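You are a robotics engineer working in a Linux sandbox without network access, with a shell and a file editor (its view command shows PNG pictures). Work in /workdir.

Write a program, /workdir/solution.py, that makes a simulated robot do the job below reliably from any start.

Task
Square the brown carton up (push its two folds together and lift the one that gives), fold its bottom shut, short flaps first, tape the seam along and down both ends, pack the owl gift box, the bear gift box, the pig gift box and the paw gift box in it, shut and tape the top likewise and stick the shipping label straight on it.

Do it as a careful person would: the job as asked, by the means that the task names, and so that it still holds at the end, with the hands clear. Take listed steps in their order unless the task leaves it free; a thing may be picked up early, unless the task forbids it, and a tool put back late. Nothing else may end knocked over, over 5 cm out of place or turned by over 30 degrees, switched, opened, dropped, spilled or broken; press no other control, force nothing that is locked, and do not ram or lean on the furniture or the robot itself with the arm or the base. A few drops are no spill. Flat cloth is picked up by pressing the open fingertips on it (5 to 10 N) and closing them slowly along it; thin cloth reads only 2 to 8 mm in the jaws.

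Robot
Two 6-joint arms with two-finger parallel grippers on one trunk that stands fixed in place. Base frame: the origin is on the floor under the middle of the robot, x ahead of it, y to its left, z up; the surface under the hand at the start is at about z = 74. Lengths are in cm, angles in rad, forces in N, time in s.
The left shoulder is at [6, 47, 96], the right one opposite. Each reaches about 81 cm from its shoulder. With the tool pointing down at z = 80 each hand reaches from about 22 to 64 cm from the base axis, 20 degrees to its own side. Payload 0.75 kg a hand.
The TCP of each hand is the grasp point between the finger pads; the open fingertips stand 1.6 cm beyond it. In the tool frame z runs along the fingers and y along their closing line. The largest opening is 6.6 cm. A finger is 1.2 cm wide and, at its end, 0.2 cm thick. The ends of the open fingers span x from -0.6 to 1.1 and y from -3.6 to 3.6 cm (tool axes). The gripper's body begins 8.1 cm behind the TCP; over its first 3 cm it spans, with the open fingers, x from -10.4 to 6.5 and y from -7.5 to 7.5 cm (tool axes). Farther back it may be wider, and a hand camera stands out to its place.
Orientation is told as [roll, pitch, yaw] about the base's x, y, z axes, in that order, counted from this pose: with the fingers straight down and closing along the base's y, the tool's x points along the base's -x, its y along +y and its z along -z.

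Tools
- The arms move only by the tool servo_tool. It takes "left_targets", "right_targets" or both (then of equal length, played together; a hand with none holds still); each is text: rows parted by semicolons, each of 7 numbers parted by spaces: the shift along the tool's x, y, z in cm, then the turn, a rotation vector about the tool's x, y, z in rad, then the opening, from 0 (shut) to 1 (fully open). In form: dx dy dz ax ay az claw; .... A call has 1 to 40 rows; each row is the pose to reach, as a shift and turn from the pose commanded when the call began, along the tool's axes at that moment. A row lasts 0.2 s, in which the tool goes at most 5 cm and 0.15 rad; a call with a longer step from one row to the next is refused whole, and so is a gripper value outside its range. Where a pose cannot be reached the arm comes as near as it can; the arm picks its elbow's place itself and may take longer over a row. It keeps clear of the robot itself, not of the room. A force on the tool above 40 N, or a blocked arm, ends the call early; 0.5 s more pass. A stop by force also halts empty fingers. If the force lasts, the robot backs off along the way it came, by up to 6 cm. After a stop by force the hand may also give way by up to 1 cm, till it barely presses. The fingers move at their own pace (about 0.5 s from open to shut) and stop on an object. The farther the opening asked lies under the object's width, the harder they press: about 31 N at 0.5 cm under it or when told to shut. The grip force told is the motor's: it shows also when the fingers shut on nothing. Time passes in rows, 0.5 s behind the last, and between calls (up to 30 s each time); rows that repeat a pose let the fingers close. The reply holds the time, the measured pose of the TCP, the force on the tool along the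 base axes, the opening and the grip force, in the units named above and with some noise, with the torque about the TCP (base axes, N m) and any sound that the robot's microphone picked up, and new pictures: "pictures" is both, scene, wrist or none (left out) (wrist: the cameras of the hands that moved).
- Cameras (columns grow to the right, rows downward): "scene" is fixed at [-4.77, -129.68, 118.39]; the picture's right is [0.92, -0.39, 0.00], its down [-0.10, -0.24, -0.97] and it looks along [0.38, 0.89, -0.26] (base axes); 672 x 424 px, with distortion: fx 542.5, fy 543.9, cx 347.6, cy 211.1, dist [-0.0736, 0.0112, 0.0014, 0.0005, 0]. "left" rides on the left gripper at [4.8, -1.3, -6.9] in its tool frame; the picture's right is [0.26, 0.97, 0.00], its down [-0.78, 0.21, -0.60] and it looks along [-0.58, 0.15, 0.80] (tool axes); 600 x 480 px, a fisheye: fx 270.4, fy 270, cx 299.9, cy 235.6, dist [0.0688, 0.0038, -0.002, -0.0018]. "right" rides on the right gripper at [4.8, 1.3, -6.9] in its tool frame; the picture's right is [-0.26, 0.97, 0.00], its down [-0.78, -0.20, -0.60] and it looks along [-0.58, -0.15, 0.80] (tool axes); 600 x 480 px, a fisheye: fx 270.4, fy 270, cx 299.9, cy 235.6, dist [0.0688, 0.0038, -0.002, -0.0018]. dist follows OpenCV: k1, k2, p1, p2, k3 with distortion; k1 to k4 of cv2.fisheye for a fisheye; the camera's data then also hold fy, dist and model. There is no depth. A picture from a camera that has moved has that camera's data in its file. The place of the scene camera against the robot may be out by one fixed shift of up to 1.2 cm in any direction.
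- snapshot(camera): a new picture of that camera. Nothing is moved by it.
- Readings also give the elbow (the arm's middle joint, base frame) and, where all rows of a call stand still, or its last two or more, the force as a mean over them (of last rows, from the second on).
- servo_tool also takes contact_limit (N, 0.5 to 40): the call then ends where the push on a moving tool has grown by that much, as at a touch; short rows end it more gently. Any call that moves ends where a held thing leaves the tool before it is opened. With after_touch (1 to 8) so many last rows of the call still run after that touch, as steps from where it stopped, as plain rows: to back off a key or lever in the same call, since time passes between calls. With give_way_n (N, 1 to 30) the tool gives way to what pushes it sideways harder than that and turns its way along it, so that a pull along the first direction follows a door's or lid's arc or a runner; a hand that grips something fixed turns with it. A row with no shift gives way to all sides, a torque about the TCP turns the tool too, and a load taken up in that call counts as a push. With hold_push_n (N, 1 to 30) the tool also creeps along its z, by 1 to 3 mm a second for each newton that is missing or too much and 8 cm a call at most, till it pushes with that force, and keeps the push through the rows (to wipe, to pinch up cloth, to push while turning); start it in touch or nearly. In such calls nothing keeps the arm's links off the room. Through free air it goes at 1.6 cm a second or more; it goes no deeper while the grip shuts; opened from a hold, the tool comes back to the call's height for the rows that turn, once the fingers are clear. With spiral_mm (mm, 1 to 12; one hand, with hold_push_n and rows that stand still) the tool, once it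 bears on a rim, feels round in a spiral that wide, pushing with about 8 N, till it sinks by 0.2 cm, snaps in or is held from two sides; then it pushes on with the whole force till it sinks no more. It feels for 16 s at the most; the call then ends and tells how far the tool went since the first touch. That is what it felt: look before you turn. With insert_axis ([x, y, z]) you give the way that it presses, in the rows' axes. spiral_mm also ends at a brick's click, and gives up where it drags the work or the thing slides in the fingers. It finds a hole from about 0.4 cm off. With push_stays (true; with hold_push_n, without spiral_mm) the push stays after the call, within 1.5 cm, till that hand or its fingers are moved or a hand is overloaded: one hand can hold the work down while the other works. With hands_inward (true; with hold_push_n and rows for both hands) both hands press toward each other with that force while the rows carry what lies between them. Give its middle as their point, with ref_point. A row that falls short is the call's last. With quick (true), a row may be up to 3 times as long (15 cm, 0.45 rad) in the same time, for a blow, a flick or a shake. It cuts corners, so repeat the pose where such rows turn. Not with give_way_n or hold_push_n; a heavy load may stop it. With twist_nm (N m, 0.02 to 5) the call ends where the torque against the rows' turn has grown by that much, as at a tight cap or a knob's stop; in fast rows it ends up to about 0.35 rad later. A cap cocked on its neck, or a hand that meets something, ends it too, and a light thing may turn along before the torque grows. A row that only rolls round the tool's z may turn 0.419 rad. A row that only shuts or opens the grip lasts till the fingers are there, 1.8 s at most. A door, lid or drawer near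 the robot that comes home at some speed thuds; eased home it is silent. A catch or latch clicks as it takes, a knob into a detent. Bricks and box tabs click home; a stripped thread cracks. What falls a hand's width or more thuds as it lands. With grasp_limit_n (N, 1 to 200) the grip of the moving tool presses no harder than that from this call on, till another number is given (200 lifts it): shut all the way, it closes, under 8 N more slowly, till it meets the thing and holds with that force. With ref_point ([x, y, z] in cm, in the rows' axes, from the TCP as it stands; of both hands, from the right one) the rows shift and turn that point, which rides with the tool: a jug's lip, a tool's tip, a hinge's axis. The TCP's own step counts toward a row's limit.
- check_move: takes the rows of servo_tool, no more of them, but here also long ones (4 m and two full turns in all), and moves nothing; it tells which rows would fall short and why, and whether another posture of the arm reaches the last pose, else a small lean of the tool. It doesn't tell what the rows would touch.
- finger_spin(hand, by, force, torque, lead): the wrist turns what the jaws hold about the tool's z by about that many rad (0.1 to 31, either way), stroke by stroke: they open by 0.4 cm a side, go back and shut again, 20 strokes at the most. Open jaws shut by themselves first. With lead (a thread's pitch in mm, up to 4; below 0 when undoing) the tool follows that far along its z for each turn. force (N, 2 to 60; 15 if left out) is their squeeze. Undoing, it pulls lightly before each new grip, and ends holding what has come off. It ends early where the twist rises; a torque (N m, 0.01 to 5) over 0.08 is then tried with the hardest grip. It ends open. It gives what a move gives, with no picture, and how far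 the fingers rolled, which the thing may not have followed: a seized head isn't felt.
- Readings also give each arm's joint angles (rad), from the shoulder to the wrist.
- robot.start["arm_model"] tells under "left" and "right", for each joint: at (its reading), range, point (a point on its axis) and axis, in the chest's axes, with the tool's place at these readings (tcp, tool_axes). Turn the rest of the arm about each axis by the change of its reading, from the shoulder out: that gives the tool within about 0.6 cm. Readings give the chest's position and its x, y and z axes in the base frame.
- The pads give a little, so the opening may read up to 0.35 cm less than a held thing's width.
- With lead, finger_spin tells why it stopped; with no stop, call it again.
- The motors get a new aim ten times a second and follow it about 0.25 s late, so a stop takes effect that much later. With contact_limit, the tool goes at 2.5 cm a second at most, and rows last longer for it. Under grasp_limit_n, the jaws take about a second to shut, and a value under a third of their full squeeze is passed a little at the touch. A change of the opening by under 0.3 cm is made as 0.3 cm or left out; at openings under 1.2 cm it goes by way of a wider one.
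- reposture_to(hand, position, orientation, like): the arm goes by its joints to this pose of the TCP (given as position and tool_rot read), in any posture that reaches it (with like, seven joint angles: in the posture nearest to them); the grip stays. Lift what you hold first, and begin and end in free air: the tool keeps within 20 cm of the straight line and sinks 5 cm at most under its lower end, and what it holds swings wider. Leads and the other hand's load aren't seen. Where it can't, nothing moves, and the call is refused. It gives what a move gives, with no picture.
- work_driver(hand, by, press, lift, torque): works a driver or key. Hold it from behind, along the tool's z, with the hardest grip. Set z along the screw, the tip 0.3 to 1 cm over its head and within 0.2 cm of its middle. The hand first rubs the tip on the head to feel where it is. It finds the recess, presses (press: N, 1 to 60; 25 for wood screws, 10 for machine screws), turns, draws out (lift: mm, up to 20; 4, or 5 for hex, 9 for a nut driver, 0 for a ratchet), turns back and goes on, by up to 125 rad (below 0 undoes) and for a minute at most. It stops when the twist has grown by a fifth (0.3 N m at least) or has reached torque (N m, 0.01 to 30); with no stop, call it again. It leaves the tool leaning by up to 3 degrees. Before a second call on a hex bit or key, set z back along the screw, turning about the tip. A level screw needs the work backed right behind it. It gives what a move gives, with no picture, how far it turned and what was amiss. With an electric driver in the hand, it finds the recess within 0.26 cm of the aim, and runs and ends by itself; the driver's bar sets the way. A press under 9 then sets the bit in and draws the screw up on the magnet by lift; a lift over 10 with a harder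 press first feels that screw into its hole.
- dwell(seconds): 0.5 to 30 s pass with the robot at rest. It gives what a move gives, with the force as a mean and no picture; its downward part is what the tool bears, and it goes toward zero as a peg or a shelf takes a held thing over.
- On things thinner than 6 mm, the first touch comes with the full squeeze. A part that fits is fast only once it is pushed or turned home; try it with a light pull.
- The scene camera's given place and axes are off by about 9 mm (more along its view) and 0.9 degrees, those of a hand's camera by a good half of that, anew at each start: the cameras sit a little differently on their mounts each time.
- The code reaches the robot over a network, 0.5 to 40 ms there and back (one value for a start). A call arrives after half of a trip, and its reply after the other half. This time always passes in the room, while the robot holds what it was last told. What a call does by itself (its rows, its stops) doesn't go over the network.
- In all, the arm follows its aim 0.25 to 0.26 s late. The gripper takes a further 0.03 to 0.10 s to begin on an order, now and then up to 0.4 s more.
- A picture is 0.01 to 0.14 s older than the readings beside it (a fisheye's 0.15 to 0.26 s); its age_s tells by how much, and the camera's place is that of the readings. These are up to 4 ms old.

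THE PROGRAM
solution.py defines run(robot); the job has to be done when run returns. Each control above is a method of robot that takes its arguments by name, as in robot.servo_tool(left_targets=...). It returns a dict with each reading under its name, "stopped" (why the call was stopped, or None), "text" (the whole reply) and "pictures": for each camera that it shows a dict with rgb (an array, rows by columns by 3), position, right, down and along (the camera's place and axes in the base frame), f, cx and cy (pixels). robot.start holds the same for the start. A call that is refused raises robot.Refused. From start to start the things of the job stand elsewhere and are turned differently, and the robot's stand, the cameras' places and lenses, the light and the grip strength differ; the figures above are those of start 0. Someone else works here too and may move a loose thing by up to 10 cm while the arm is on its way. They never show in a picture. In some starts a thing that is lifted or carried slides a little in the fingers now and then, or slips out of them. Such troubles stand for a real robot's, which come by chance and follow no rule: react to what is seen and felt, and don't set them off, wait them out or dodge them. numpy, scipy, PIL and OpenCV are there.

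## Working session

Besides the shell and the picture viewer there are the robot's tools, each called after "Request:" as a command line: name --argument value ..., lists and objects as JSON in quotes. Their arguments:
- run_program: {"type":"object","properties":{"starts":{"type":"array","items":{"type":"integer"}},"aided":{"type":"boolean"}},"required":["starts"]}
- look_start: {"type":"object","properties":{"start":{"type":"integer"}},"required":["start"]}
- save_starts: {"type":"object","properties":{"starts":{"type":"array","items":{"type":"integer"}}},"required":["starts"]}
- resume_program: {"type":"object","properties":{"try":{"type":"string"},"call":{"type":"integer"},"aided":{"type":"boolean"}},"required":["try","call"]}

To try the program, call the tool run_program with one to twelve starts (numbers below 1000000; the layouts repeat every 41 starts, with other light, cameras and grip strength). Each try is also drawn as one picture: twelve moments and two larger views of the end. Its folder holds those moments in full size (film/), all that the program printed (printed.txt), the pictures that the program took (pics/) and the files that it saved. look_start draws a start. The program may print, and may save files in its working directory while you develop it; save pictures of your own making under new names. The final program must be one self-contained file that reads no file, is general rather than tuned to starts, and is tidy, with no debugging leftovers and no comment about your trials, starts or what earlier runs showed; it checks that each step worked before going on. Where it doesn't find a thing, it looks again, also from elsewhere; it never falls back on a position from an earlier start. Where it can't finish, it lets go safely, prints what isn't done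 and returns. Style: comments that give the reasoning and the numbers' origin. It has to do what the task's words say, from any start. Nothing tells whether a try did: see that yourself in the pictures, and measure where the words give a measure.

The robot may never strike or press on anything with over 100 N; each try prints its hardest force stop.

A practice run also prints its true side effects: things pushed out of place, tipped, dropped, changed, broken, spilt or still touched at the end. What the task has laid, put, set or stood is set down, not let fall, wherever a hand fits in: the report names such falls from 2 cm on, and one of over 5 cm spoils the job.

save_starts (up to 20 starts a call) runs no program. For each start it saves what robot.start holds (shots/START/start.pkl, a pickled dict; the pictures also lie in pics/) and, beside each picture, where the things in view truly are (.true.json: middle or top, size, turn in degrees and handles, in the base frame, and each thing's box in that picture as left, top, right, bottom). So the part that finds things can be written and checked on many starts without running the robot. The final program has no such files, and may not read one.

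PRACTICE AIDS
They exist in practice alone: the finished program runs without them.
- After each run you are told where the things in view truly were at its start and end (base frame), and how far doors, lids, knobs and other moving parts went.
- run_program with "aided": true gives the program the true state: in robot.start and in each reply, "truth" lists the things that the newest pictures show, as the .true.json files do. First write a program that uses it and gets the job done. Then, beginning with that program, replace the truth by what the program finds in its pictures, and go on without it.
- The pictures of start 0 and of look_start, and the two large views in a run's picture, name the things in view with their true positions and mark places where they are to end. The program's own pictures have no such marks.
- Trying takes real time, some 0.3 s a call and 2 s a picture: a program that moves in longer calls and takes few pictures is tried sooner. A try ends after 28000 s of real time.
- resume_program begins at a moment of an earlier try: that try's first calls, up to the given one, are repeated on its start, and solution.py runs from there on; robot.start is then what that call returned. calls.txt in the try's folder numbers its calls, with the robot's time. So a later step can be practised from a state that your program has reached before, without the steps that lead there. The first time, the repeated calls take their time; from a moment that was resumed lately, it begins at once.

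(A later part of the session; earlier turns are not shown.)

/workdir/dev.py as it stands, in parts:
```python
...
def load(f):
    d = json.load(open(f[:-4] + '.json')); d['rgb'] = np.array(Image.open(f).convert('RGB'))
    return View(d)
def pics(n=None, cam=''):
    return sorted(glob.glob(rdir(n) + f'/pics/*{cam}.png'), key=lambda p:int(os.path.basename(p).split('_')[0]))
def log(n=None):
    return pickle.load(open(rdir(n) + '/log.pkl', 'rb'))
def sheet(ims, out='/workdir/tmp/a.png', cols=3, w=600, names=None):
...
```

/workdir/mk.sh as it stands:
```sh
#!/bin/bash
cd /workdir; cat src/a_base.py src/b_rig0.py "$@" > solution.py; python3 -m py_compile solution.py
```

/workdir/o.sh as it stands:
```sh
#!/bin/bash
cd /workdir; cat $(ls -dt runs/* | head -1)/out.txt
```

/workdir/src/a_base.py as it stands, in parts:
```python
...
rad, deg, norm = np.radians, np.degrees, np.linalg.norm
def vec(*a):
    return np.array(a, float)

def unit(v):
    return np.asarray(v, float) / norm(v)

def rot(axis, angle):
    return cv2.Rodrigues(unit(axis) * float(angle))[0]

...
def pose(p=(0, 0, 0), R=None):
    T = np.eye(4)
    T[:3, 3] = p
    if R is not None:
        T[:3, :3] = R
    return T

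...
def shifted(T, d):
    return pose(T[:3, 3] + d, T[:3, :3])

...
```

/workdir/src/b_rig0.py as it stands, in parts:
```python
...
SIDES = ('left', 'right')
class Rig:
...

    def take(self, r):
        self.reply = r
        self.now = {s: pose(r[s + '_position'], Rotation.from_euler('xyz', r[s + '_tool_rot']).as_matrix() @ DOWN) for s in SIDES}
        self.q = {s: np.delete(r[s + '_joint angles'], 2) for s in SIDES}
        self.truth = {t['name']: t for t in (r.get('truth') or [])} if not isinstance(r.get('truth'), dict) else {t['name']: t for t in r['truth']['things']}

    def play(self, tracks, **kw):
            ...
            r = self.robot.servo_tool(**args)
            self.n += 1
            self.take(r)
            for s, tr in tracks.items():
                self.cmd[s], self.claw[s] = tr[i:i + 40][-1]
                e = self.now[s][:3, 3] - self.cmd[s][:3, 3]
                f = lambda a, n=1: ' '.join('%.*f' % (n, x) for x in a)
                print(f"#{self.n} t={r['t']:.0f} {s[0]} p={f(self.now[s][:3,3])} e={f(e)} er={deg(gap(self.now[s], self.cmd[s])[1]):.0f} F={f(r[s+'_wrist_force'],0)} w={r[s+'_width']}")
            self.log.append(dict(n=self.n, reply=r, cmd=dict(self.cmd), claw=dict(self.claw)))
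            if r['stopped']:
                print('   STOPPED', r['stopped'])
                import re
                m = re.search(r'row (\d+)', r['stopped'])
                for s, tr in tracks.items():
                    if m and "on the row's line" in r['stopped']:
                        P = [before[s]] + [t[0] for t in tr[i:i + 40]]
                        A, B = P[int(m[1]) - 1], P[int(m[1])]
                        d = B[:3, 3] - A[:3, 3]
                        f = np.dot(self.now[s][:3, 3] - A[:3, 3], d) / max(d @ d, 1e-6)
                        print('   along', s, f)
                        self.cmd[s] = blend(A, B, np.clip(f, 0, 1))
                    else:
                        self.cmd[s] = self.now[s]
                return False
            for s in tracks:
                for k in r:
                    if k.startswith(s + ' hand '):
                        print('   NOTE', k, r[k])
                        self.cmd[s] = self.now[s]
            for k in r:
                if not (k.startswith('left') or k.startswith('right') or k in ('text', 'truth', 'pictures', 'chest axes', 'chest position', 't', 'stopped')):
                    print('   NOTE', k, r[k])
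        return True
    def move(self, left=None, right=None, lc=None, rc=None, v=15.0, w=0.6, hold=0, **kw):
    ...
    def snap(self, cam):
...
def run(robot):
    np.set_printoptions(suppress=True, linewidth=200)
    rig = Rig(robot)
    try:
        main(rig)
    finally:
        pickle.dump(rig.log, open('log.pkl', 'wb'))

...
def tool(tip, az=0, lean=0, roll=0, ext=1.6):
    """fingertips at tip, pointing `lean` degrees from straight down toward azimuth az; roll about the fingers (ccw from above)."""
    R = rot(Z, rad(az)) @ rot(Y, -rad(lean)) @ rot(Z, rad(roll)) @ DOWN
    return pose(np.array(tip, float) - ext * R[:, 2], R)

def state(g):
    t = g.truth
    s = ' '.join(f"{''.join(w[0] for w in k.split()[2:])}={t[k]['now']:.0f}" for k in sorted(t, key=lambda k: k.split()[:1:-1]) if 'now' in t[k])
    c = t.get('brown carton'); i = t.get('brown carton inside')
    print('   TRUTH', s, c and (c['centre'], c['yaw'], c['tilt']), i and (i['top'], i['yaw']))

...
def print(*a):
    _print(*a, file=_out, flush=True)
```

```bash
cd /workdir; ./o.sh; python3 dev.py all 3 520
```

```text
#1 t=4 l p=41.1 -8.9 85.3 e=-0.1 0.1 0.1 er=0 F=-2 3 1 w=3.29
#1 t=4 r p=41.2 -53.5 83.5 e=-0.2 0.3 0.1 er=0 F=-2 1 1 w=3.29
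#2 t=6 l p=41.3 -9.4 76.0 e=0.0 0.1 0.2 er=0 F=-3 3 2 w=3.29
#2 t=6 r p=42.0 -53.0 76.0 e=0.5 -0.0 0.5 er=1 F=1 0 1 w=3.29
#3 t=8 l p=41.4 -10.8 76.0 e=0.1 0.0 0.3 er=0 F=-3 4 1 w=3.29
#3 t=8 r p=42.0 -53.0 76.0 e=0.5 -1.6 0.4 er=2 F=1 -9 11 w=3.33
#4 t=9 r p=41.6 -49.7 78.7 e=0.1 0.1 -0.4 er=1 F=3 -0 -2 w=3.29
   TRUTH bbf=0 lbf=0 rbf=-0 btf=0 ftf=0 ltf=0 rtf=-0 bw=178 lw=2 rw=2 None ([37.0, -23.0, 82.3], -90.0)
#5 t=13 r p=41.2 -45.1 85.7 e=-0.3 0.0 -0.6 er=1 F=-0 -0 -2 w=3.29
   TRUTH bbf=0 lbf=0 rbf=-0 btf=0 ftf=0 ltf=0 rtf=-0 bw=178 lw=2 rw=2 None ([37.0, -23.0, 82.3], -90.0)
#6 t=16 r p=41.4 -34.9 90.3 e=-0.1 -0.1 -0.0 er=0 F=-2 -2 -1 w=3.29
   TRUTH bbf=0 fbf=0 lbf=0 btf=0 ftf=0 ltf=0 bw=178 lw=2 rw=2 None ([37.0, -23.0, 82.3], -90.0)
#7 t=18 r p=41.7 -42.7 90.0 e=0.2 0.1 -0.3 er=1 F=3 0 -0 w=3.29
   TRUTH bbf=0 fbf=0 lbf=0 btf=0 ftf=0 ltf=0 rtf=-0 bw=178 lw=2 rw=2 None ([37.0, -23.0, 82.3], -90.0)
#8 t=23 r p=41.7 -42.7 90.0 e=0.2 0.1 -0.3 er=1 F=3 1 -1 w=3.29
   TRUTH bbf=0 fbf=0 lbf=0 btf=0 ftf=0 ltf=0 rtf=-0 bw=178 lw=2 rw=2 None ([37.0, -23.0, 82.3], -90.0)
```

View /workdir/tmp/a.png

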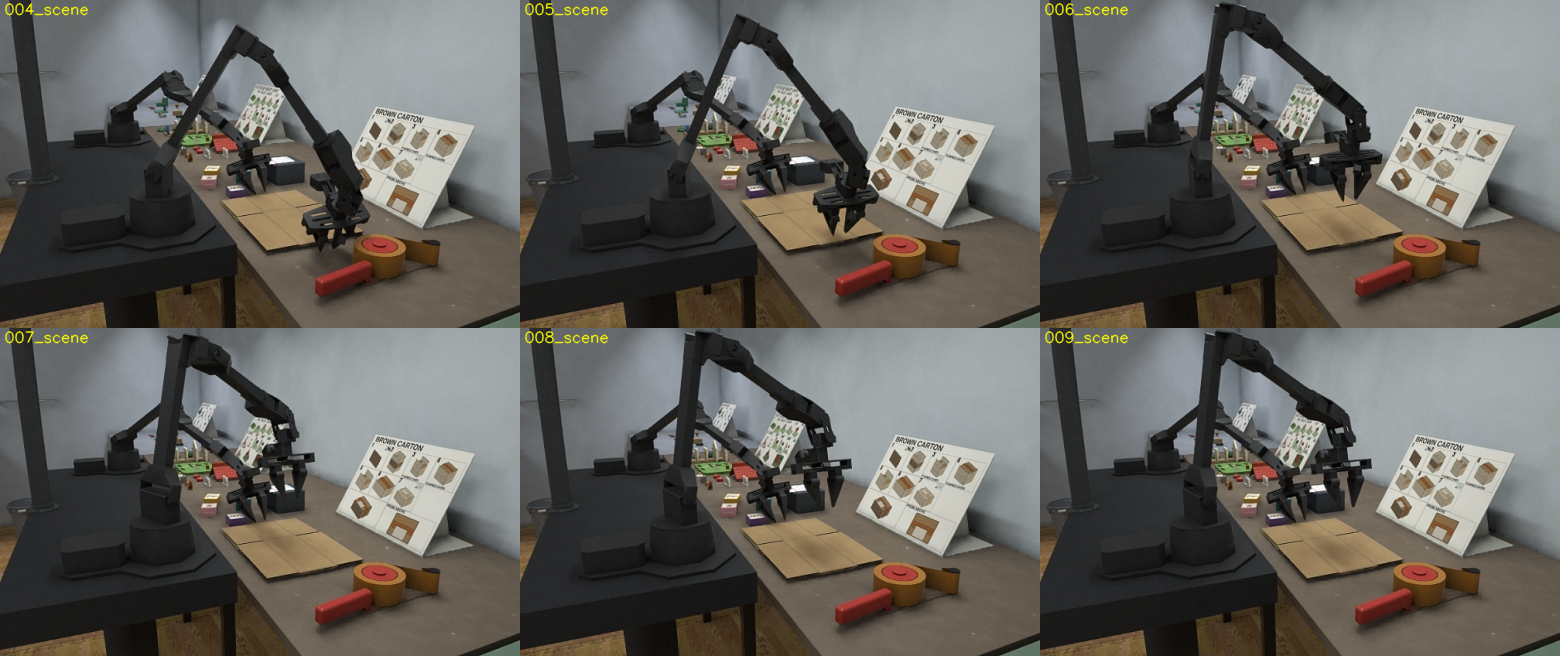

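```bash
cd /workdir; cat > exp/e3.py <<'E'
def R(th, push=1.0):
    lean = np.interp(th, [0, 30, 90, 130], [8, 5, -10, -20])
    F = vec(41.5, -34 - 16.3 * np.cos(rad(th)), 74.3 + 16.3 * np.sin(rad(th)))
    F = F + push * unit(vec(41.5, -12, 74.3) - F)
    T = tool(F, 90, lean, 0, 0)
    return T @ pose([0.6, 0, -np.interp(th, [2, 20], [0.85, 0.7])])
def main(g):
    g.move(left=tool([41.5, -10, 84], -75, 40, -15), right=tool([41.5, -53, 82], 90, 8, 0), lc=0.5, rc=0.5)
    g.move(left=tool([41.5, -10.5, 74.9], -75, 40, -15), right=R(2, -1.5), v=5)
    g.move(left=tool([41.5, -12.5, 74.8], -75, 40, -15), right=R(2), v=2, pictures='wrist')
    for a, b in [(2, 20), (20, 50), (50, 90)]:
        g.move(right=[R(t) for t in np.linspace(a, b, 8)[1:]], v=5, pictures='scene')
        state(g)
    g.move(right=shifted(R(90), [0, -8, 0]), v=5, pictures='scene'); state(g)
    g.move(right=g.cmd['right'], hold=20, pictures='scene'); state(g)
E
./mk.sh exp/e3.py
```

```text
(no output)
```

Request:
run_program --starts '[0]' --aided true

```text
start 0: the program ran to its end; ended at 24 s after 8 calls; force stops 0; side effects: none; picture: runs/006_start0/film.png
truly, at the start (base frame, cm): owl gift box middle [43.1, 8.4, 76.1], turned -102.0 degrees; brown carton inside top [37.0, -23.0, 82.3], turned -90.0 degrees; bear gift box middle [34.1, 15.7, 75.6], turned -117.0 degrees; pig gift box middle [29.8, 4.2, 75.7], turned 160.0 degrees; paw gift box middle [34.9, -8.5, 75.4], turned 88.0 degrees; shipping label middle [53.5, 1.5, 81.5], turned -90.0 degrees; brown carton back wall middle [41.5, -39.0, 75.1], turned to 178.0 degrees (shut 90.0, open 0.0); brown carton right wall middle [41.5, -42.0, 74.5], turned to 2.0 degrees (shut 90.0, open 0.0); brown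 carton back bottom flap middle [32.4, -39.0, 75.1], turned to 0.0 degrees (shut 90.0, open 0.0); brown carton back top flap middle [50.6, -39.0, 75.1], turned to 0.0 degrees (shut 90.0, open 0.0); brown carton right bottom flap middle [32.8, -42.0, 74.5], turned to -0.0 degrees (shut 90.0, open 0.0); brown carton right top flap middle [50.2, -42.0, 74.5], turned to -0.0 degrees (shut 90.0, open 0.0); brown carton front bottom flap middle [32.4, -23.0, 74.2], turned to 0.0 degrees (shut 90.0, open 0.0); brown carton left wall middle [41.5, -20.0, 74.8], turned to 2.0 degrees (shut 90.0, open 0.0); brown carton front top flap middle [50.6, -23.0, 74.2], turned to 0.0 degrees (shut 90.0, open 0.0); brown carton left bottom flap middle [32.8, -20.0, 74.8], turned to 0.0 degrees (shut 90.0, open 0.0)
truly, at the end (base frame, cm): brown carton middle [41.6, -22.5, 74.2], turned -91.0 degrees; owl gift box middle [43.1, 8.4, 76.1], turned -102.0 degrees; brown carton inside top [37.1, -22.5, 82.3], turned -91.0 degrees; bear gift box middle [34.1, 15.7, 75.6], turned -117.0 degrees; pig gift box middle [29.8, 4.2, 75.7], turned 160.0 degrees; paw gift box middle [34.9, -8.5, 75.4], turned 88.0 degrees; shipping label middle [53.5, 1.5, 81.5], turned -90.0 degrees; brown carton left wall middle [41.6, -19.5, 74.8], turned to 2.0 degrees (shut 90.0, open 0.0); brown carton left top flap middle [50.4, -19.6, 74.8], turned to 0.0 degrees (shut 90.0, open 0.0); brown carton left bottom flap middle [32.9, -19.4, 74.8], turned to 0.0 degrees (shut 90.0, open 0.0); brown carton front top flap middle [50.7, -22.6, 74.2], turned to 0.0 degrees (shut 90.0, open 0.0); brown carton front bottom flap middle [32.4, -22.4, 74.2], turned to 0.0 degrees (shut 90.0, open 0.0); brown carton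 back wall middle [41.4, -38.5, 75.1], turned to 178.0 degrees (shut 90.0, open 0.0); brown carton right wall middle [41.4, -41.5, 74.5], turned to 2.0 degrees (shut 90.0, open 0.0); brown carton back top flap middle [50.6, -38.6, 75.1], turned to 0.0 degrees (shut 90.0, open 0.0); brown carton right top flap middle [50.2, -41.6, 74.5], turned to -0.0 degrees (shut 90.0, open 0.0)
truly, parts that move: brown carton back wall turns from 90 (shut) to 0 (open) degrees: 178 at the start, 178 to 178 on the way, 178 at the end; brown carton right wall turns from 90 (shut) to 0 (open) degrees: 2 at the start, 2 to 2 on the way, 2 at the end; brown carton back bottom flap turns from 90 (shut) to 0 (open) degrees: 0 at the start, 0 to 0 on the way, 0 at the end; brown carton back top flap turns from 90 (shut) to 0 (open) degrees: 0 at the start, 0 to 0 on the way, 0 at the end; brown carton right bottom flap turns from 90 (shut) to 0 (open) degrees: -0 at the start, -0 to -0 on the way, -0 at the end; brown carton right top flap turns from 90 (shut) to 0 (open) degrees: -0 at the start, -0 to -0 on the way, -0 at the end; brown carton front bottom flap turns from 90 (shut) to 0 (open) degrees: 0 at the start, 0 to 0 on the way, 0 at the end; brown carton left wall turns from 90 (shut) to 0 (open) degrees: 2 at the start, 2 to 2 on the way, 2 at the end
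```

```bash
cd /workdir; ./o.sh; python3 dev.py all 4 420
```

```text
#1 t=4 l p=41.2 -8.9 85.4 e=-0.0 0.1 0.2 er=0 F=-2 3 1 w=3.29
#1 t=4 r p=41.5 -53.0 83.9 e=-0.0 0.2 0.3 er=0 F=0 -0 2 w=3.29
#2 t=6 l p=41.3 -9.4 76.3 e=0.1 0.1 0.2 er=0 F=-3 3 2 w=3.29
#2 t=6 r p=42.0 -52.5 76.1 e=0.5 -0.0 0.4 er=1 F=1 0 1 w=3.29
#3 t=8 l p=41.4 -11.4 76.2 e=0.1 0.1 0.2 er=0 F=-3 4 1 w=3.29
#3 t=8 r p=41.9 -50.4 75.7 e=0.4 -0.4 0.1 er=1 F=0 -4 3 w=3.33
#4 t=10 r p=41.4 -48.9 79.8 e=-0.1 0.1 -0.5 er=1 F=2 -0 -1 w=3.29
   TRUTH lbf=0 rbf=-0 btf=0 ftf=0 ltf=0 rtf=-0 bw=178 lw=2 rw=2 ([41.6, -22.5, 74.2], -91.0, 0) ([37.1, -22.5, 82.3], -91.0)
#5 t=14 r p=41.2 -44.2 86.5 e=-0.3 -0.0 -0.6 er=1 F=-0 0 -2 w=3.29
   TRUTH fbf=0 lbf=0 rbf=-0 ftf=0 ltf=0 rtf=-0 bw=178 lw=2 rw=2 ([41.6, -22.5, 74.2], -91.0, 0) ([37.1, -22.5, 82.3], -91.0)
#6 t=17 r p=41.4 -33.8 90.8 e=-0.1 -0.1 -0.0 er=0 F=-2 -0 -1 w=3.29
   TRUTH bbf=0 fbf=0 lbf=0 btf=0 ftf=0 ltf=0 bw=178 lw=2 rw=2 ([41.6, -22.5, 74.2], -91.0, 0) ([37.1, -22.5, 82.3], -91.0)
#7 t=19 r p=41.7 -41.5 90.5 e=0.2 0.2 -0.3 er=1 F=3 1 -1 w=3.29
   TRUTH fbf=0 lbf=0 btf=0 ftf=0 ltf=0 rtf=-0 bw=178 lw=2 rw=2 ([41.6, -22.5, 74.2], -91.0, 0) ([37.1, -22.5, 82.3], -91.0)
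#8 t=24 r p=41.6 -41.5 90.5 e=0.1 0.2 -0.3 er=1 F=3 1 0 w=3.29
   TRUTH fbf=0 lbf=0 btf=0 ftf=0 ltf=0 rtf=-0 bw=178 lw=2 rw=2 ([41.6, -22.5, 74.2], -91.0, 0) ([37.1, -22.5, 82.3], -91.0)
```

View /workdir/tmp/a.png

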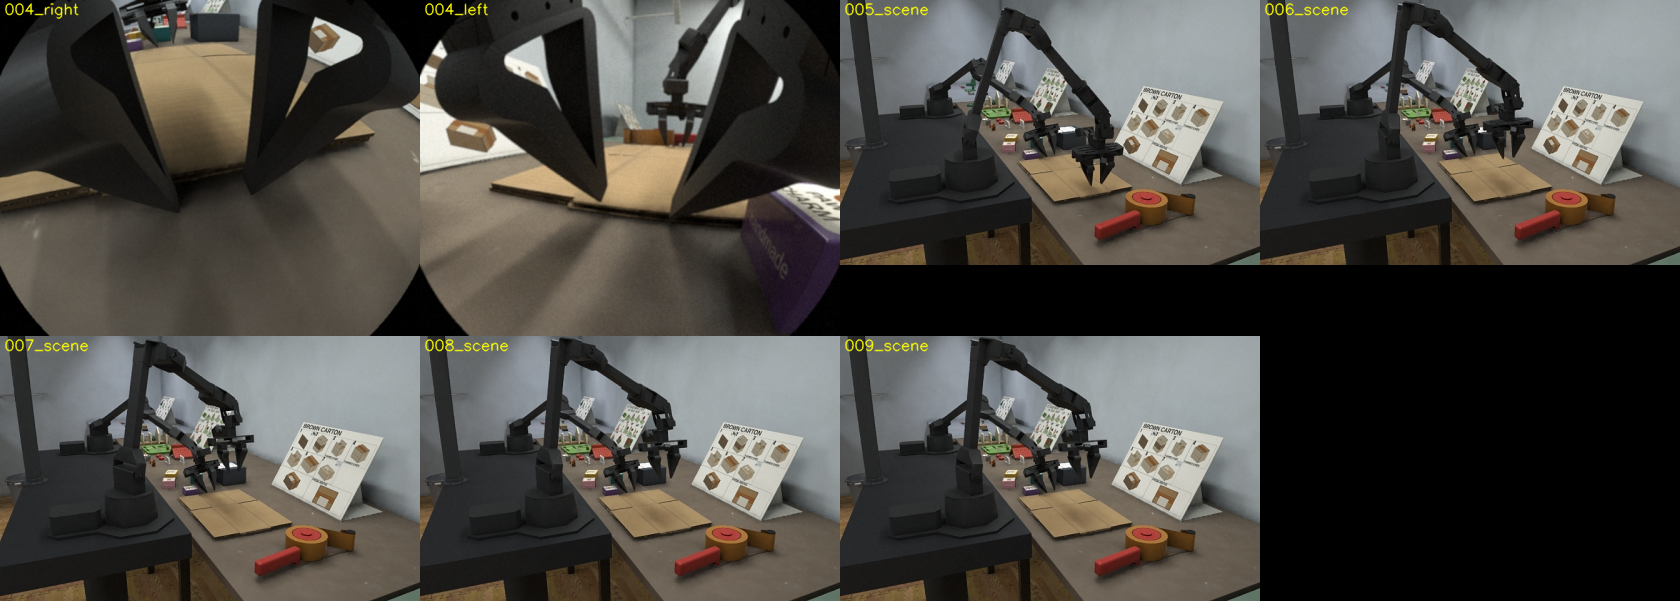

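```bash
cd /workdir; cat > exp/e3.py <<'E'
def square(g, upto, stops):
    g.move(left=tool([41.5, -10, 84], -75, 40, -15), right=tool([41.5, -53, 82], 90, 0, 0), lc=0.6, rc=0.5)
    g.move(left=tool([41.5, -11, 76], -75, 40, -15), right=tool([41.5, -52, 74.2], 90, 0, 0), v=5)
    g.move(left=tool([41.5, -11, 72], -75, 40, -15), contact_limit=5)
    g.move(left=shifted(g.cmd['left'], [0, 0, -0.6]), v=2)
    g.move(right=shifted(g.cmd['right'], [0, 6, 0]), contact_limit=9, pictures='wrist')
    T0 = g.cmd['right']
    F0 = vec(41.5, T0[1, 3] + 0.6, 74.9)
    def R(th, push=1.5):
        lean = np.interp(th, [0, 30, 90, 130], [0, 0, -15, -25])
        C = F0 + vec(0, 16.2, -0.6)
        F = C + 16.2 * vec(0, -np.cos(rad(th)), np.sin(rad(th)))
        F = F + push * unit(C + vec(0, 22, 0) - F)
        return pose(F, rot(X, rad(lean))) @ pose(-F0) @ T0
    g.move(right=R(2), v=3)
    for a, b in zip(stops, stops[1:]):
        g.move(right=[R(t) for t in np.linspace(a, b, 8)[1:]], v=5, pictures='scene')
        state(g)
    return R
def main(g):
    R = square(g, 90, [2, 20, 50, 85])
    g.move(right=shifted(R(85), [0, -8, 0]), v=5, pictures='scene'); state(g)
    g.move(right=g.cmd['right'], hold=20, pictures='scene'); state(g)
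E
./mk.sh exp/e3.py
```

```text
(no output)
```

Request:
run_program --starts '[0]' --aided true

```text
start 0: the program ran to its end; ended at 28 s after 11 calls; force stops 0; side effects: pk carton left is still touched; picture: runs/007_start0/film.png
truly, at the start (base frame, cm): owl gift box middle [43.1, 8.4, 76.1], turned -102.0 degrees; brown carton inside top [37.0, -23.0, 82.3], turned -90.0 degrees; bear gift box middle [34.1, 15.7, 75.6], turned -117.0 degrees; pig gift box middle [29.8, 4.2, 75.7], turned 160.0 degrees; paw gift box middle [34.9, -8.5, 75.4], turned 88.0 degrees; shipping label middle [53.5, 1.5, 81.5], turned -90.0 degrees; brown carton back wall middle [41.5, -39.0, 75.1], turned to 178.0 degrees (shut 90.0, open 0.0); brown carton right wall middle [41.5, -42.0, 74.5], turned to 2.0 degrees (shut 90.0, open 0.0); brown carton back bottom flap middle [32.4, -39.0, 75.1], turned to 0.0 degrees (shut 90.0, open 0.0); brown carton back top flap middle [50.6, -39.0, 75.1], turned to 0.0 degrees (shut 90.0, open 0.0); brown carton right bottom flap middle [32.8, -42.0, 74.5], turned to -0.0 degrees (shut 90.0, open 0.0); brown carton right top flap middle [50.2, -42.0, 74.5], turned to -0.0 degrees (shut 90.0, open 0.0); brown carton front bottom flap middle [32.4, -23.0, 74.2], turned to 0.0 degrees (shut 90.0, open 0.0); brown carton left wall middle [41.5, -20.0, 74.8], turned to 2.0 degrees (shut 90.0, open 0.0); brown carton front top flap middle [50.6, -23.0, 74.2], turned to 0.0 degrees (shut 90.0, open 0.0); brown carton left bottom flap middle [32.8, -20.0, 74.8], turned to 0.0 degrees (shut 90.0, open 0.0)
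truly, at the end (base frame, cm): owl gift box middle [43.1, 8.4, 76.1], turned -102.0 degrees; brown carton inside top [37.5, -21.3, 82.3], turned -92.0 degrees; bear gift box middle [34.1, 15.7, 75.6], turned -117.0 degrees; pig gift box middle [29.8, 4.2, 75.7], turned 160.0 degrees; paw gift box middle [34.9, -7.5, 75.4], turned 90.0 degrees; shipping label middle [53.5, 1.5, 81.5], turned -90.0 degrees; brown carton left wall middle [42.0, -18.4, 74.8], turned to 2.0 degrees (shut 90.0, open 0.0); brown carton left top flap middle [50.8, -18.7, 74.8], turned to 0.1 degrees (shut 90.0, open 0.0); brown carton left bottom flap middle [33.3, -18.1, 74.8], turned to 0.1 degrees (shut 90.0, open 0.0); brown carton front top flap middle [51.1, -21.7, 74.2], turned to 0.0 degrees (shut 90.0, open 0.0); brown carton back wall middle [41.4, -37.4, 75.1], turned to 178.0 degrees (shut 90.0, open 0.0); brown carton front bottom flap middle [32.8, -21.1, 74.2], turned to 0.0 degrees (shut 90.0, open 0.0); brown carton right wall middle [41.3, -40.4, 74.5], turned to 2.0 degrees (shut 90.0, open 0.0); label feeder middle [56.1, 1.5, 77.7], turned -90.0 degrees; brown carton back top flap middle [50.5, -37.7, 75.1], turned to 0.3 degrees (shut 90.0, open 0.0); brown carton right top flap middle [50.1, -40.7, 74.5], turned to 0.0 degrees (shut 90.0, open 0.0)
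truly, parts that move: brown carton back wall turns from 90 (shut) to 0 (open) degrees: 178 at the start, 178 to 178 on the way, 178 at the end; brown carton right wall turns from 90 (shut) to 0 (open) degrees: 2 at the start, 2 to 2 on the way, 2 at the end; brown carton back bottom flap turns from 90 (shut) to 0 (open) degrees: 0 at the start, 0 to 0.3 on the way, 0.3 at the end; brown carton back top flap turns from 90 (shut) to 0 (open) degrees: 0 at the start, 0 to 0.3 on the way, 0.3 at the end; brown carton right bottom flap turns from 90 (shut) to 0 (open) degrees: -0 at the start, -0 to -0 on the way, 0 at the end; brown carton right top flap turns from 90 (shut) to 0 (open) degrees: -0 at the start, -0 to -0 on the way, 0 at the end; brown carton front bottom flap turns from 90 (shut) to 0 (open) degrees: 0 at the start, 0 to 0 on the way, 0 at the end; brown carton left wall turns from 90 (shut) to 0 (open) degrees: 2 at the start, 2 to 2 on the way, 2 at the end
```

```bash
cd /workdir; ./o.sh; python3 dev.py all 4 420
```

```text
#1 t=4 l p=41.2 -8.9 85.4 e=-0.0 0.1 0.2 er=0 F=-2 3 1 w=3.99
#1 t=4 r p=41.7 -52.9 84.1 e=0.2 0.1 0.5 er=1 F=1 -0 2 w=3.29
#2 t=6 l p=41.3 -10.0 77.4 e=0.1 0.0 0.2 er=0 F=-2 2 2 w=3.99
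#2 t=6 r p=42.0 -52.0 76.2 e=0.5 0.0 0.4 er=1 F=1 1 2 w=3.29
#3 t=8 l p=41.4 -10.0 75.7 e=0.2 -0.0 2.5 er=1 F=-1 2 5 w=4.03
   STOPPED stopped in row 2 (left hand): the force on the tool changed by as much as was asked; the commanded pose now lies on the row's line, as far along as the tool got
   along left -0.24216444550481242
#4 t=8 l p=41.4 -10.0 75.7 e=0.2 -0.0 1.1 er=1 F=-3 4 6 w=4.03
#5 t=11 r p=42.2 -49.1 76.1 e=0.7 -3.1 0.3 er=1 F=0 -0 -0 w=3.29
   STOPPED stopped in row 2 (right hand): the force on the tool changed by as much as was asked; the commanded pose now lies on the row's line, as far along as the tool got
   along right -0.03999999999999915
#6 t=12 r p=42.2 -49.0 76.1 e=0.7 -1.5 0.4 er=1 F=1 -6 4 w=3.33
#7 t=14 r p=41.6 -48.3 80.4 e=0.1 -1.8 -0.1 er=2 F=1 -7 -1 w=3.33
   TRUTH bbf=0 fbf=0 lbf=0 rbf=-0 btf=0 ltf=0 rtf=-0 bw=178 lw=2 rw=2 None ([37.5, -20.2, 83.5], -92.0)
#8 t=18 r p=41.4 -42.0 86.7 e=-0.1 -0.3 -0.4 er=1 F=1 -1 -2 w=3.29
   TRUTH bbf=0 fbf=0 lbf=0 rbf=0 btf=0 ltf=0 rtf=0 bw=178 lw=2 rw=2 None ([37.5, -21.2, 82.3], -92.0)
#9 t=21 r p=41.6 -33.0 90.9 e=0.1 -0.3 0.3 er=1 F=-1 -1 -1 w=3.29
   TRUTH bbf=0 fbf=0 lbf=0 rbf=0 btf=0 ltf=0 bw=178 lw=2 rw=2 None ([37.5, -21.2, 82.3], -92.0)
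#10 t=23 r p=41.9 -40.7 90.5 e=0.4 0.1 -0.1 er=1 F=3 2 -1 w=3.29
   TRUTH bbf=0 fbf=0 lbf=0 btf=0 ltf=0 rtf=0 bw=178 lw=2 rw=2 None ([37.5, -21.2, 82.3], -92.0)
#11 t=28 r p=41.9 -40.7 90.5 e=0.4 0.1 -0.1 er=1 F=4 0 0 w=3.29
   TRUTH bbf=0 fbf=0 lbf=0 btf=0 ltf=0 rtf=0 bw=178 lw=2 rw=2 None ([37.5, -21.3, 82.3], -92.0)
```

View /workdir/tmp/a.png

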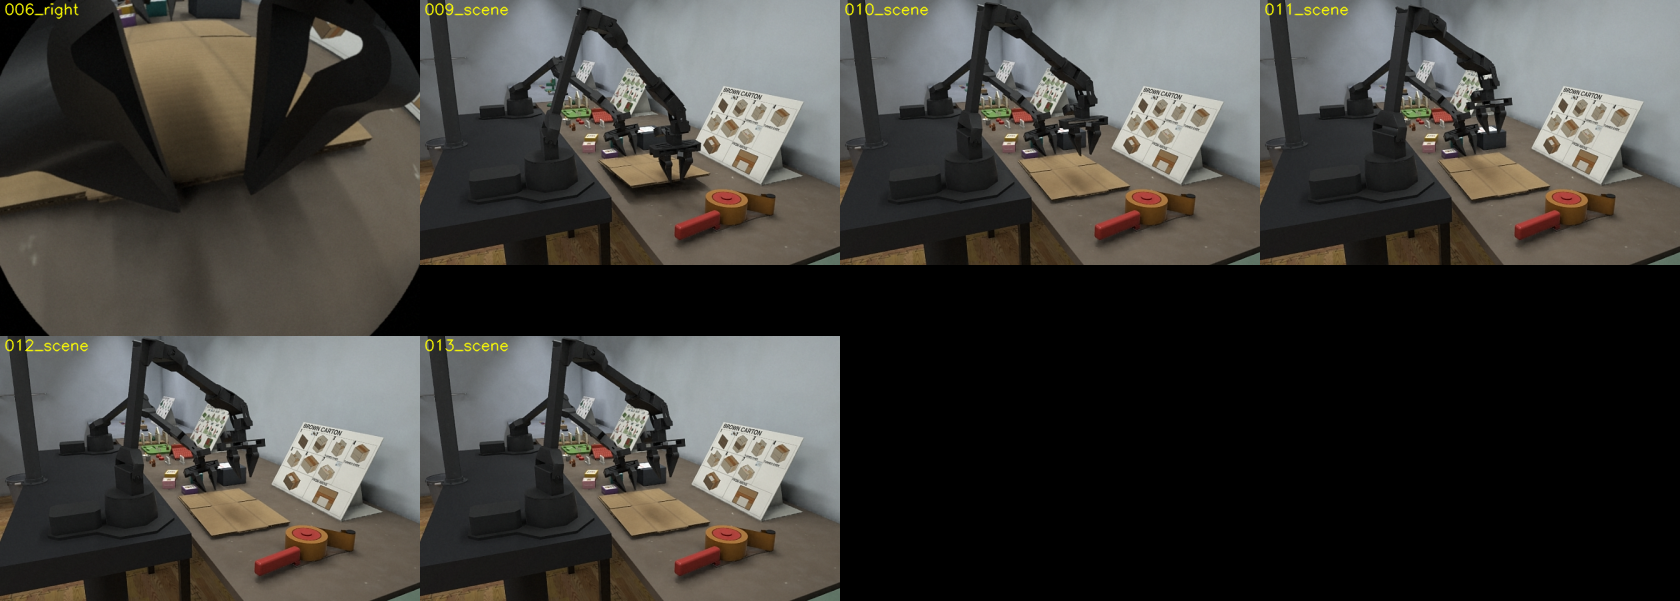

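```bash
cd /workdir; python3 - <<'E'
s=open('src/b_rig0.py').read()
s=s.replace("""    def take(self, r):""","""        if robot.start['t'] > 0:
            import glob
            for f in sorted(glob.glob('/workdir/runs/*/cmds.pkl'))[::-1]:
                hit = [e for e in pickle.load(open(f, 'rb')) if e['t'] is not None and abs(e['t'] - robot.start['t']) < 0.35 and all(norm(np.array(e[s]) - self.now[s][:3, 3]) < 0.15 for s in SIDES)]
                if hit:
                    self.cmd, self.claw, self.mem = hit[-1]['cmd'], hit[-1]['claw'], hit[-1].get('mem', {})
                    print('restored', f, hit[-1]['n'])
                    break
            else:
                print('NOT RESTORED')

    mem = {}
    def take(self, r):""")
s=s.replace("cmd=dict(self.cmd), claw=dict(self.claw))","cmd=dict(self.cmd), claw=dict(self.claw), mem=dict(self.mem))")
s=s.replace("""                        self.cmd[s] = self.now[s]
                return False""","""                        self.cmd[s] = self.now[s]
                self.log[-1]['cmd'] = dict(self.cmd)
                return False""")
s=s.replace("np.clip(f, 0, 1))","np.clip(f, -1, 1))").replace("                        print('   along', s, f)\n","")
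s=s.replace("""print('   STOPPED', r['stopped'])""","""print('   STOPPED', r['stopped'].replace("the force on the tool changed by as much as was asked; the commanded pose now lies on the row's line, as far along as the tool got", 'touch'))""")
s=s.replace("""        pickle.dump(rig.log, open('log.pkl', 'wb'))""","""        pickle.dump([dict(n=e['n'], t=e['reply'].get('t') if 'left_position' in e['reply'] else None, cmd=e['cmd'], claw=e['claw'], mem=e['mem'], **{s: e['reply'].get(s + '_position') for s in SIDES}) for e in rig.log], open('cmds.pkl', 'wb'))
        for e in rig.log:
            e['reply'] = {k: v for k, v in e['reply'].items() if k != 'pictures'}
        pickle.dump(rig.log, open('log.pkl', 'wb'))""")
open('src/b_rig0.py','w').write(s)
E
cat > exp/e4.py <<'E'
def main(g):
    for i in range(6):
        g.move(right=shifted(g.cmd['right'], [0, 0.8, 0]), left=shifted(g.cmd['left'], [0, -0.4, -0.1]), v=3, pictures='scene')
        state(g)
        if g.truth['brown carton right wall']['now'] > 8: break
E
./mk.sh exp/e4.py
```

```text
(no output)
```

Request:
resume_program --try "007_start0" --call 7 --aided true

```text
start 0: the program ran to its end; ended at 20 s after 6 calls; force stops 0; side effects: none; picture: runs/008_start0/film.png
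truly, at the start (base frame, cm): owl gift box middle [43.1, 8.4, 76.1], turned -102.0 degrees; brown carton inside top [37.0, -23.0, 82.3], turned -90.0 degrees; bear gift box middle [34.1, 15.7, 75.6], turned -117.0 degrees; pig gift box middle [29.8, 4.2, 75.7], turned 160.0 degrees; paw gift box middle [34.9, -8.5, 75.4], turned 88.0 degrees; shipping label middle [53.5, 1.5, 81.5], turned -90.0 degrees; brown carton back wall middle [41.5, -39.0, 75.1], turned to 178.0 degrees (shut 90.0, open 0.0); brown carton right wall middle [41.5, -42.0, 74.5], turned to 2.0 degrees (shut 90.0, open 0.0); brown carton back bottom flap middle [32.4, -39.0, 75.1], turned to 0.0 degrees (shut 90.0, open 0.0); brown carton back top flap middle [50.6, -39.0, 75.1], turned to 0.0 degrees (shut 90.0, open 0.0); brown carton right bottom flap middle [32.8, -42.0, 74.5], turned to -0.0 degrees (shut 90.0, open 0.0); brown carton right top flap middle [50.2, -42.0, 74.5], turned to -0.0 degrees (shut 90.0, open 0.0); brown carton front bottom flap middle [32.4, -23.0, 74.2], turned to 0.0 degrees (shut 90.0, open 0.0); brown carton left wall middle [41.5, -20.0, 74.8], turned to 2.0 degrees (shut 90.0, open 0.0); brown carton front top flap middle [50.6, -23.0, 74.2], turned to 0.0 degrees (shut 90.0, open 0.0); brown carton left bottom flap middle [32.8, -20.0, 74.8], turned to 0.0 degrees (shut 90.0, open 0.0)
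truly, at the end (base frame, cm): owl gift box middle [43.1, 8.4, 76.1], turned -102.0 degrees; brown carton inside top [39.7, -20.6, 82.3], turned -97.0 degrees; bear gift box middle [34.1, 15.7, 75.6], turned -117.0 degrees; pig gift box middle [29.8, 4.2, 75.7], turned 160.0 degrees; paw gift box middle [35.2, -6.5, 75.4], turned 83.0 degrees; shipping label middle [53.5, 1.5, 81.5], turned -90.0 degrees; brown carton left wall middle [44.5, -18.1, 74.8], turned to 2.0 degrees (shut 90.0, open 0.0); brown carton right wall middle [42.0, -40.0, 74.5], turned to 2.0 degrees (shut 90.0, open 0.0); brown carton back wall middle [42.3, -37.0, 75.1], turned to 178.0 degrees (shut 90.0, open 0.0); brown carton left top flap middle [53.2, -19.1, 74.8], turned to 0.1 degrees (shut 90.0, open 0.0); brown carton right top flap middle [50.6, -41.0, 74.5], turned to -0.0 degrees (shut 90.0, open 0.0); brown carton left bottom flap middle [35.8, -17.1, 74.8], turned to 0.1 degrees (shut 90.0, open 0.0); brown carton right bottom flap middle [33.3, -38.9, 74.5], turned to -0.0 degrees (shut 90.0, open 0.0); label feeder middle [56.1, 1.5, 77.7], turned -90.0 degrees; brown carton back top flap middle [51.4, -38.0, 75.1], turned to 0.2 degrees (shut 90.0, open 0.0); brown carton back bottom flap middle [33.2, -35.9, 75.1], turned to 0.2 degrees (shut 90.0, open 0.0)
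truly, parts that move: brown carton back wall turns from 90 (shut) to 0 (open) degrees: 178 at the start, 178 to 178 on the way, 178 at the end; brown carton right wall turns from 90 (shut) to 0 (open) degrees: 2 at the start, 2 to 2 on the way, 2 at the end; brown carton back bottom flap turns from 90 (shut) to 0 (open) degrees: 0 at the start, 0 to 0.2 on the way, 0.2 at the end; brown carton back top flap turns from 90 (shut) to 0 (open) degrees: 0 at the start, 0 to 0.2 on the way, 0.2 at the end; brown carton right bottom flap turns from 90 (shut) to 0 (open) degrees: -0 at the start, -0 to -0 on the way, -0 at the end; brown carton right top flap turns from 90 (shut) to 0 (open) degrees: -0 at the start, -0 to -0 on the way, -0 at the end; brown carton front bottom flap turns from 90 (shut) to 0 (open) degrees: 0 at the start, 0 to 0 on the way, 0 at the end; brown carton left wall turns from 90 (shut) to 0 (open) degrees: 2 at the start, 2 to 2.1 on the way, 2 at the end
```

```bash
cd /workdir; ./o.sh; ls runs
```

```text
NOT RESTORED
#1 t=15 l p=42.7 -9.3 75.8 e=0.6 0.8 0.1 er=1 F=-5 11 4 w=3.99
#1 t=15 r p=41.6 -47.9 80.4 e=0.0 -0.4 0.0 er=1 F=1 -8 -1 w=3.33
   TRUTH bbf=0 lbf=0 rbf=-0 btf=0 ftf=0 ltf=0 rtf=-0 bw=178 lw=2 rw=2 None ([38.0, -19.8, 83.5], -93.0)
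#2 t=16 l p=43.2 -9.3 75.8 e=1.1 1.1 0.2 er=1 F=-6 16 5 w=4.03
#2 t=16 r p=41.6 -47.9 80.4 e=0.0 -1.2 0.0 er=2 F=1 -12 -1 w=3.33
   TRUTH bbf=0 lbf=0 rbf=-0 btf=0 ftf=0 ltf=0 rtf=-0 bw=178 lw=2 rw=2 None ([38.4, -19.7, 83.5], -94.0)
#3 t=17 l p=43.8 -9.4 75.8 e=1.7 1.5 0.3 er=1 F=-6 18 7 w=3.99
#3 t=17 r p=41.6 -48.0 80.4 e=0.0 -2.1 0.0 er=3 F=-0 -16 -0 w=3.33
   TRUTH bbf=0 lbf=0 rbf=-0 btf=0 ftf=0 ltf=0 rtf=-0 bw=178 lw=2 rw=2 None ([38.8, -19.8, 83.5], -95.0)
#4 t=18 l p=44.5 -9.4 75.8 e=2.4 1.8 0.4 er=2 F=-7 22 10 w=4.03
#4 t=18 r p=41.6 -48.0 80.4 e=0.0 -2.8 0.0 er=4 F=-1 -20 1 w=3.33
   TRUTH bbf=0 lbf=0 rbf=-0 btf=0 ftf=0 ltf=0 rtf=-0 bw=178 lw=2 rw=2 None ([39.3, -19.7, 83.5], -96.0)
#5 t=19 l p=45.1 -9.4 75.8 e=3.1 2.3 0.6 er=2 F=-8 24 12 w=4.03
#5 t=19 r p=41.6 -47.9 80.5 e=-0.0 -3.6 0.1 er=5 F=-0 -23 0 w=3.33
   TRUTH bbf=0 lbf=0 rbf=-0 btf=0 ltf=0 rtf=-0 bw=178 lw=2 rw=2 None ([39.8, -19.6, 83.5], -97.0)
#6 t=20 l p=45.1 -9.4 75.9 e=3.1 2.7 0.7 er=2 F=0 0 -0 w=3.99
#6 t=20 r p=41.7 -47.9 80.5 e=0.0 -4.4 0.1 er=5 F=-0 -0 -0 w=3.29
   STOPPED stopped in row 1 (right hand): the arm was blocked (hand on something outside); the commanded pose is now the measured one
   TRUTH lbf=0 rbf=-0 btf=0 ftf=0 ltf=0 rtf=-0 bw=178 lw=2 rw=2 None ([39.7, -20.6, 82.3], -97.0)
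003_start0
004_start0
005_start0
006_start0
007_start0
008_start0
```

```bash
cd /workdir; python3 -c "
from dev import *
for e in log(8):
    T={t['name']:t for t in e['reply']['truth']}
    print([ (T[k]['now'],T[k]['pivot'],T[k]['centre'][2]) for k in ('brown carton right wall','brown carton back wall','brown carton left wall')])
a=load(pics(6,'left')[1]).rgb[::-1,::-1][230:350,90:490]
b=load(pics(4,'right')[7]).rgb[::-1,::-1][150:270,180:580]
c=load(pics(3,'right')[6]).rgb[::-1,::-1][200:480,120:260].transpose(1,0,2)
d=load(pics(7,'scene')[1]).rgb[230:340,270:500]
sheet([a,b,c,d],cols=2,w=800)"
```

```text
[(2.0, [41.9, -31.8, 76.7], 77.7), (178.0, [41.0, -47.6, 79.0], 78.0), (2.0, [42.2, -25.8, 76.7], 75.7)]
[(2.0, [42.1, -31.8, 76.7], 77.7), (178.0, [41.0, -47.6, 79.0], 78.0), (2.0, [42.5, -25.8, 76.7], 75.7)]
[(2.0, [42.3, -31.9, 76.7], 77.7), (178.0, [41.0, -47.7, 79.0], 78.0), (2.0, [42.8, -25.9, 76.7], 75.7)]
[(2.0, [42.6, -31.9, 76.7], 77.7), (178.0, [41.0, -47.6, 79.0], 78.0), (2.1, [43.2, -25.8, 76.7], 75.7)]
[(2.0, [42.9, -31.8, 76.7], 77.7), (178.0, [41.0, -47.6, 79.0], 78.0), (2.1, [43.6, -25.8, 76.7], 75.7)]
[(2.0, [42.9, -32.0, 74.3], 74.5), (178.0, [41.0, -47.9, 74.9], 75.1), (2.0, [43.6, -26.0, 74.9], 74.8)]
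```

View /workdir/tmp/a.png

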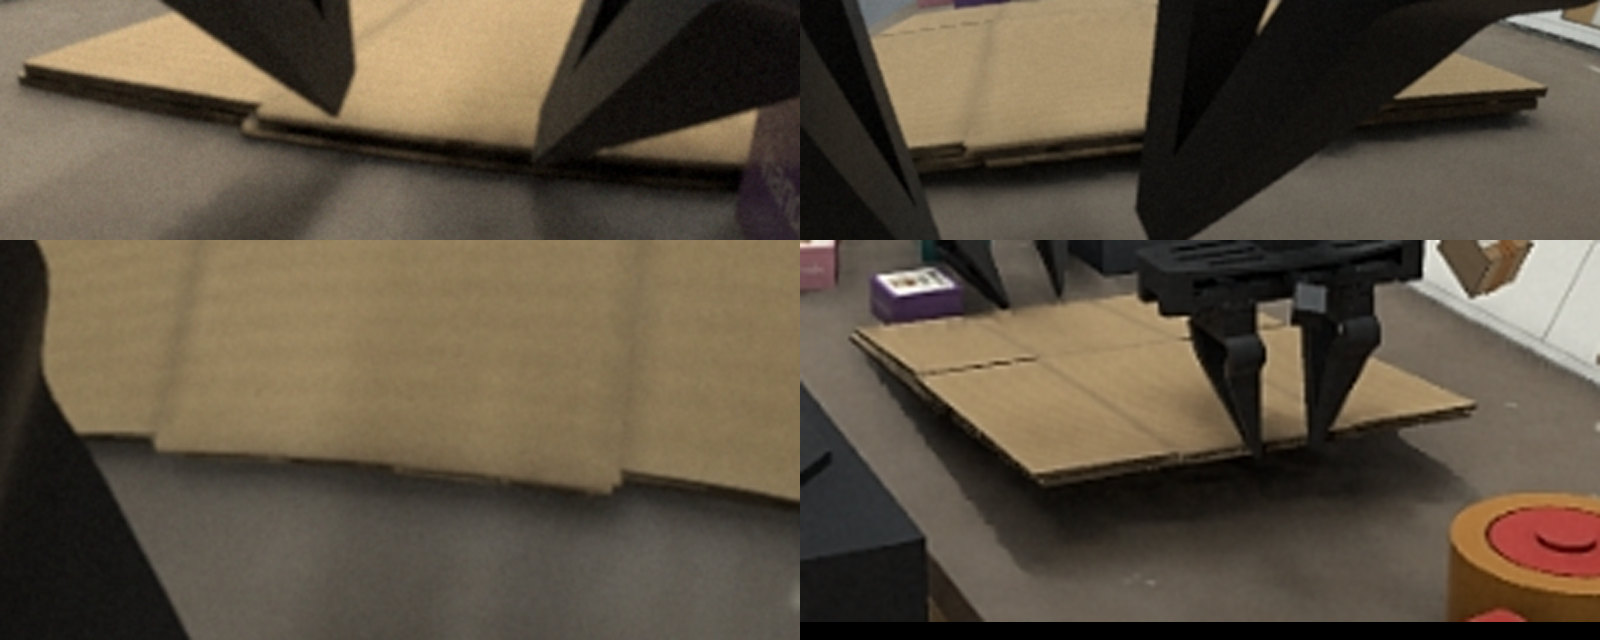

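```bash
cd /workdir; cat >> src/b_rig0.py <<'E'

def true_flat(g):
    """frame at the front wall's middle on the table: x toward the top flaps, y toward the left fold"""
    b = g.truth['brown carton back wall']
    y = unit((np.array(b['centre']) - b['pivot']) * [1, 1, 0]); x = np.cross(y, Z)
    c = np.array(g.truth['brown carton inside']['top']) + 4.5 * x
    return pose([c[0], c[1], 74], np.column_stack([x, y, Z]))
E
cat > exp/e5.py <<'E'
def main(g):
    C = true_flat(g); ey = C[:3, 1]
    L = lambda y, z: C @ tool([0, y, z], -90, 0, 0)
    R = lambda y, z: C @ tool([0, y, z], 90, 0, 0)
    g.move(left=L(12.5, 10), right=R(-29, 8), lc=0.6, rc=0.5)
    g.move(left=L(12.2, 2), right=R(-29, 0.1), v=5)
    g.move(left=L(12.2, -2), contact_limit=4)
    g.move(right=R(-22, 0.1), contact_limit=9, pictures='wrist')
    g.move(right=shifted(g.cmd['right'], ey * 1.2), left=shifted(g.cmd['left'], -ey * 0.6), v=3, pictures='wrist')
    g.move(right=shifted(g.cmd['right'], Z * 2.5), v=3, pictures='scene'); state(g)
    for i in range(5):
        g.move(right=shifted(g.cmd['right'], ey * 0.7) @ pose(R=rot(Y, -rad(2))), left=shifted(g.cmd['left'], -ey * 0.5), v=3, pictures='scene')
        state(g)
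        if g.truth['brown carton back wall']['now'] < 172: break
    g.snap('left'); g.snap('right')
E
./mk.sh exp/e5.py
```

```text
(no output)
```

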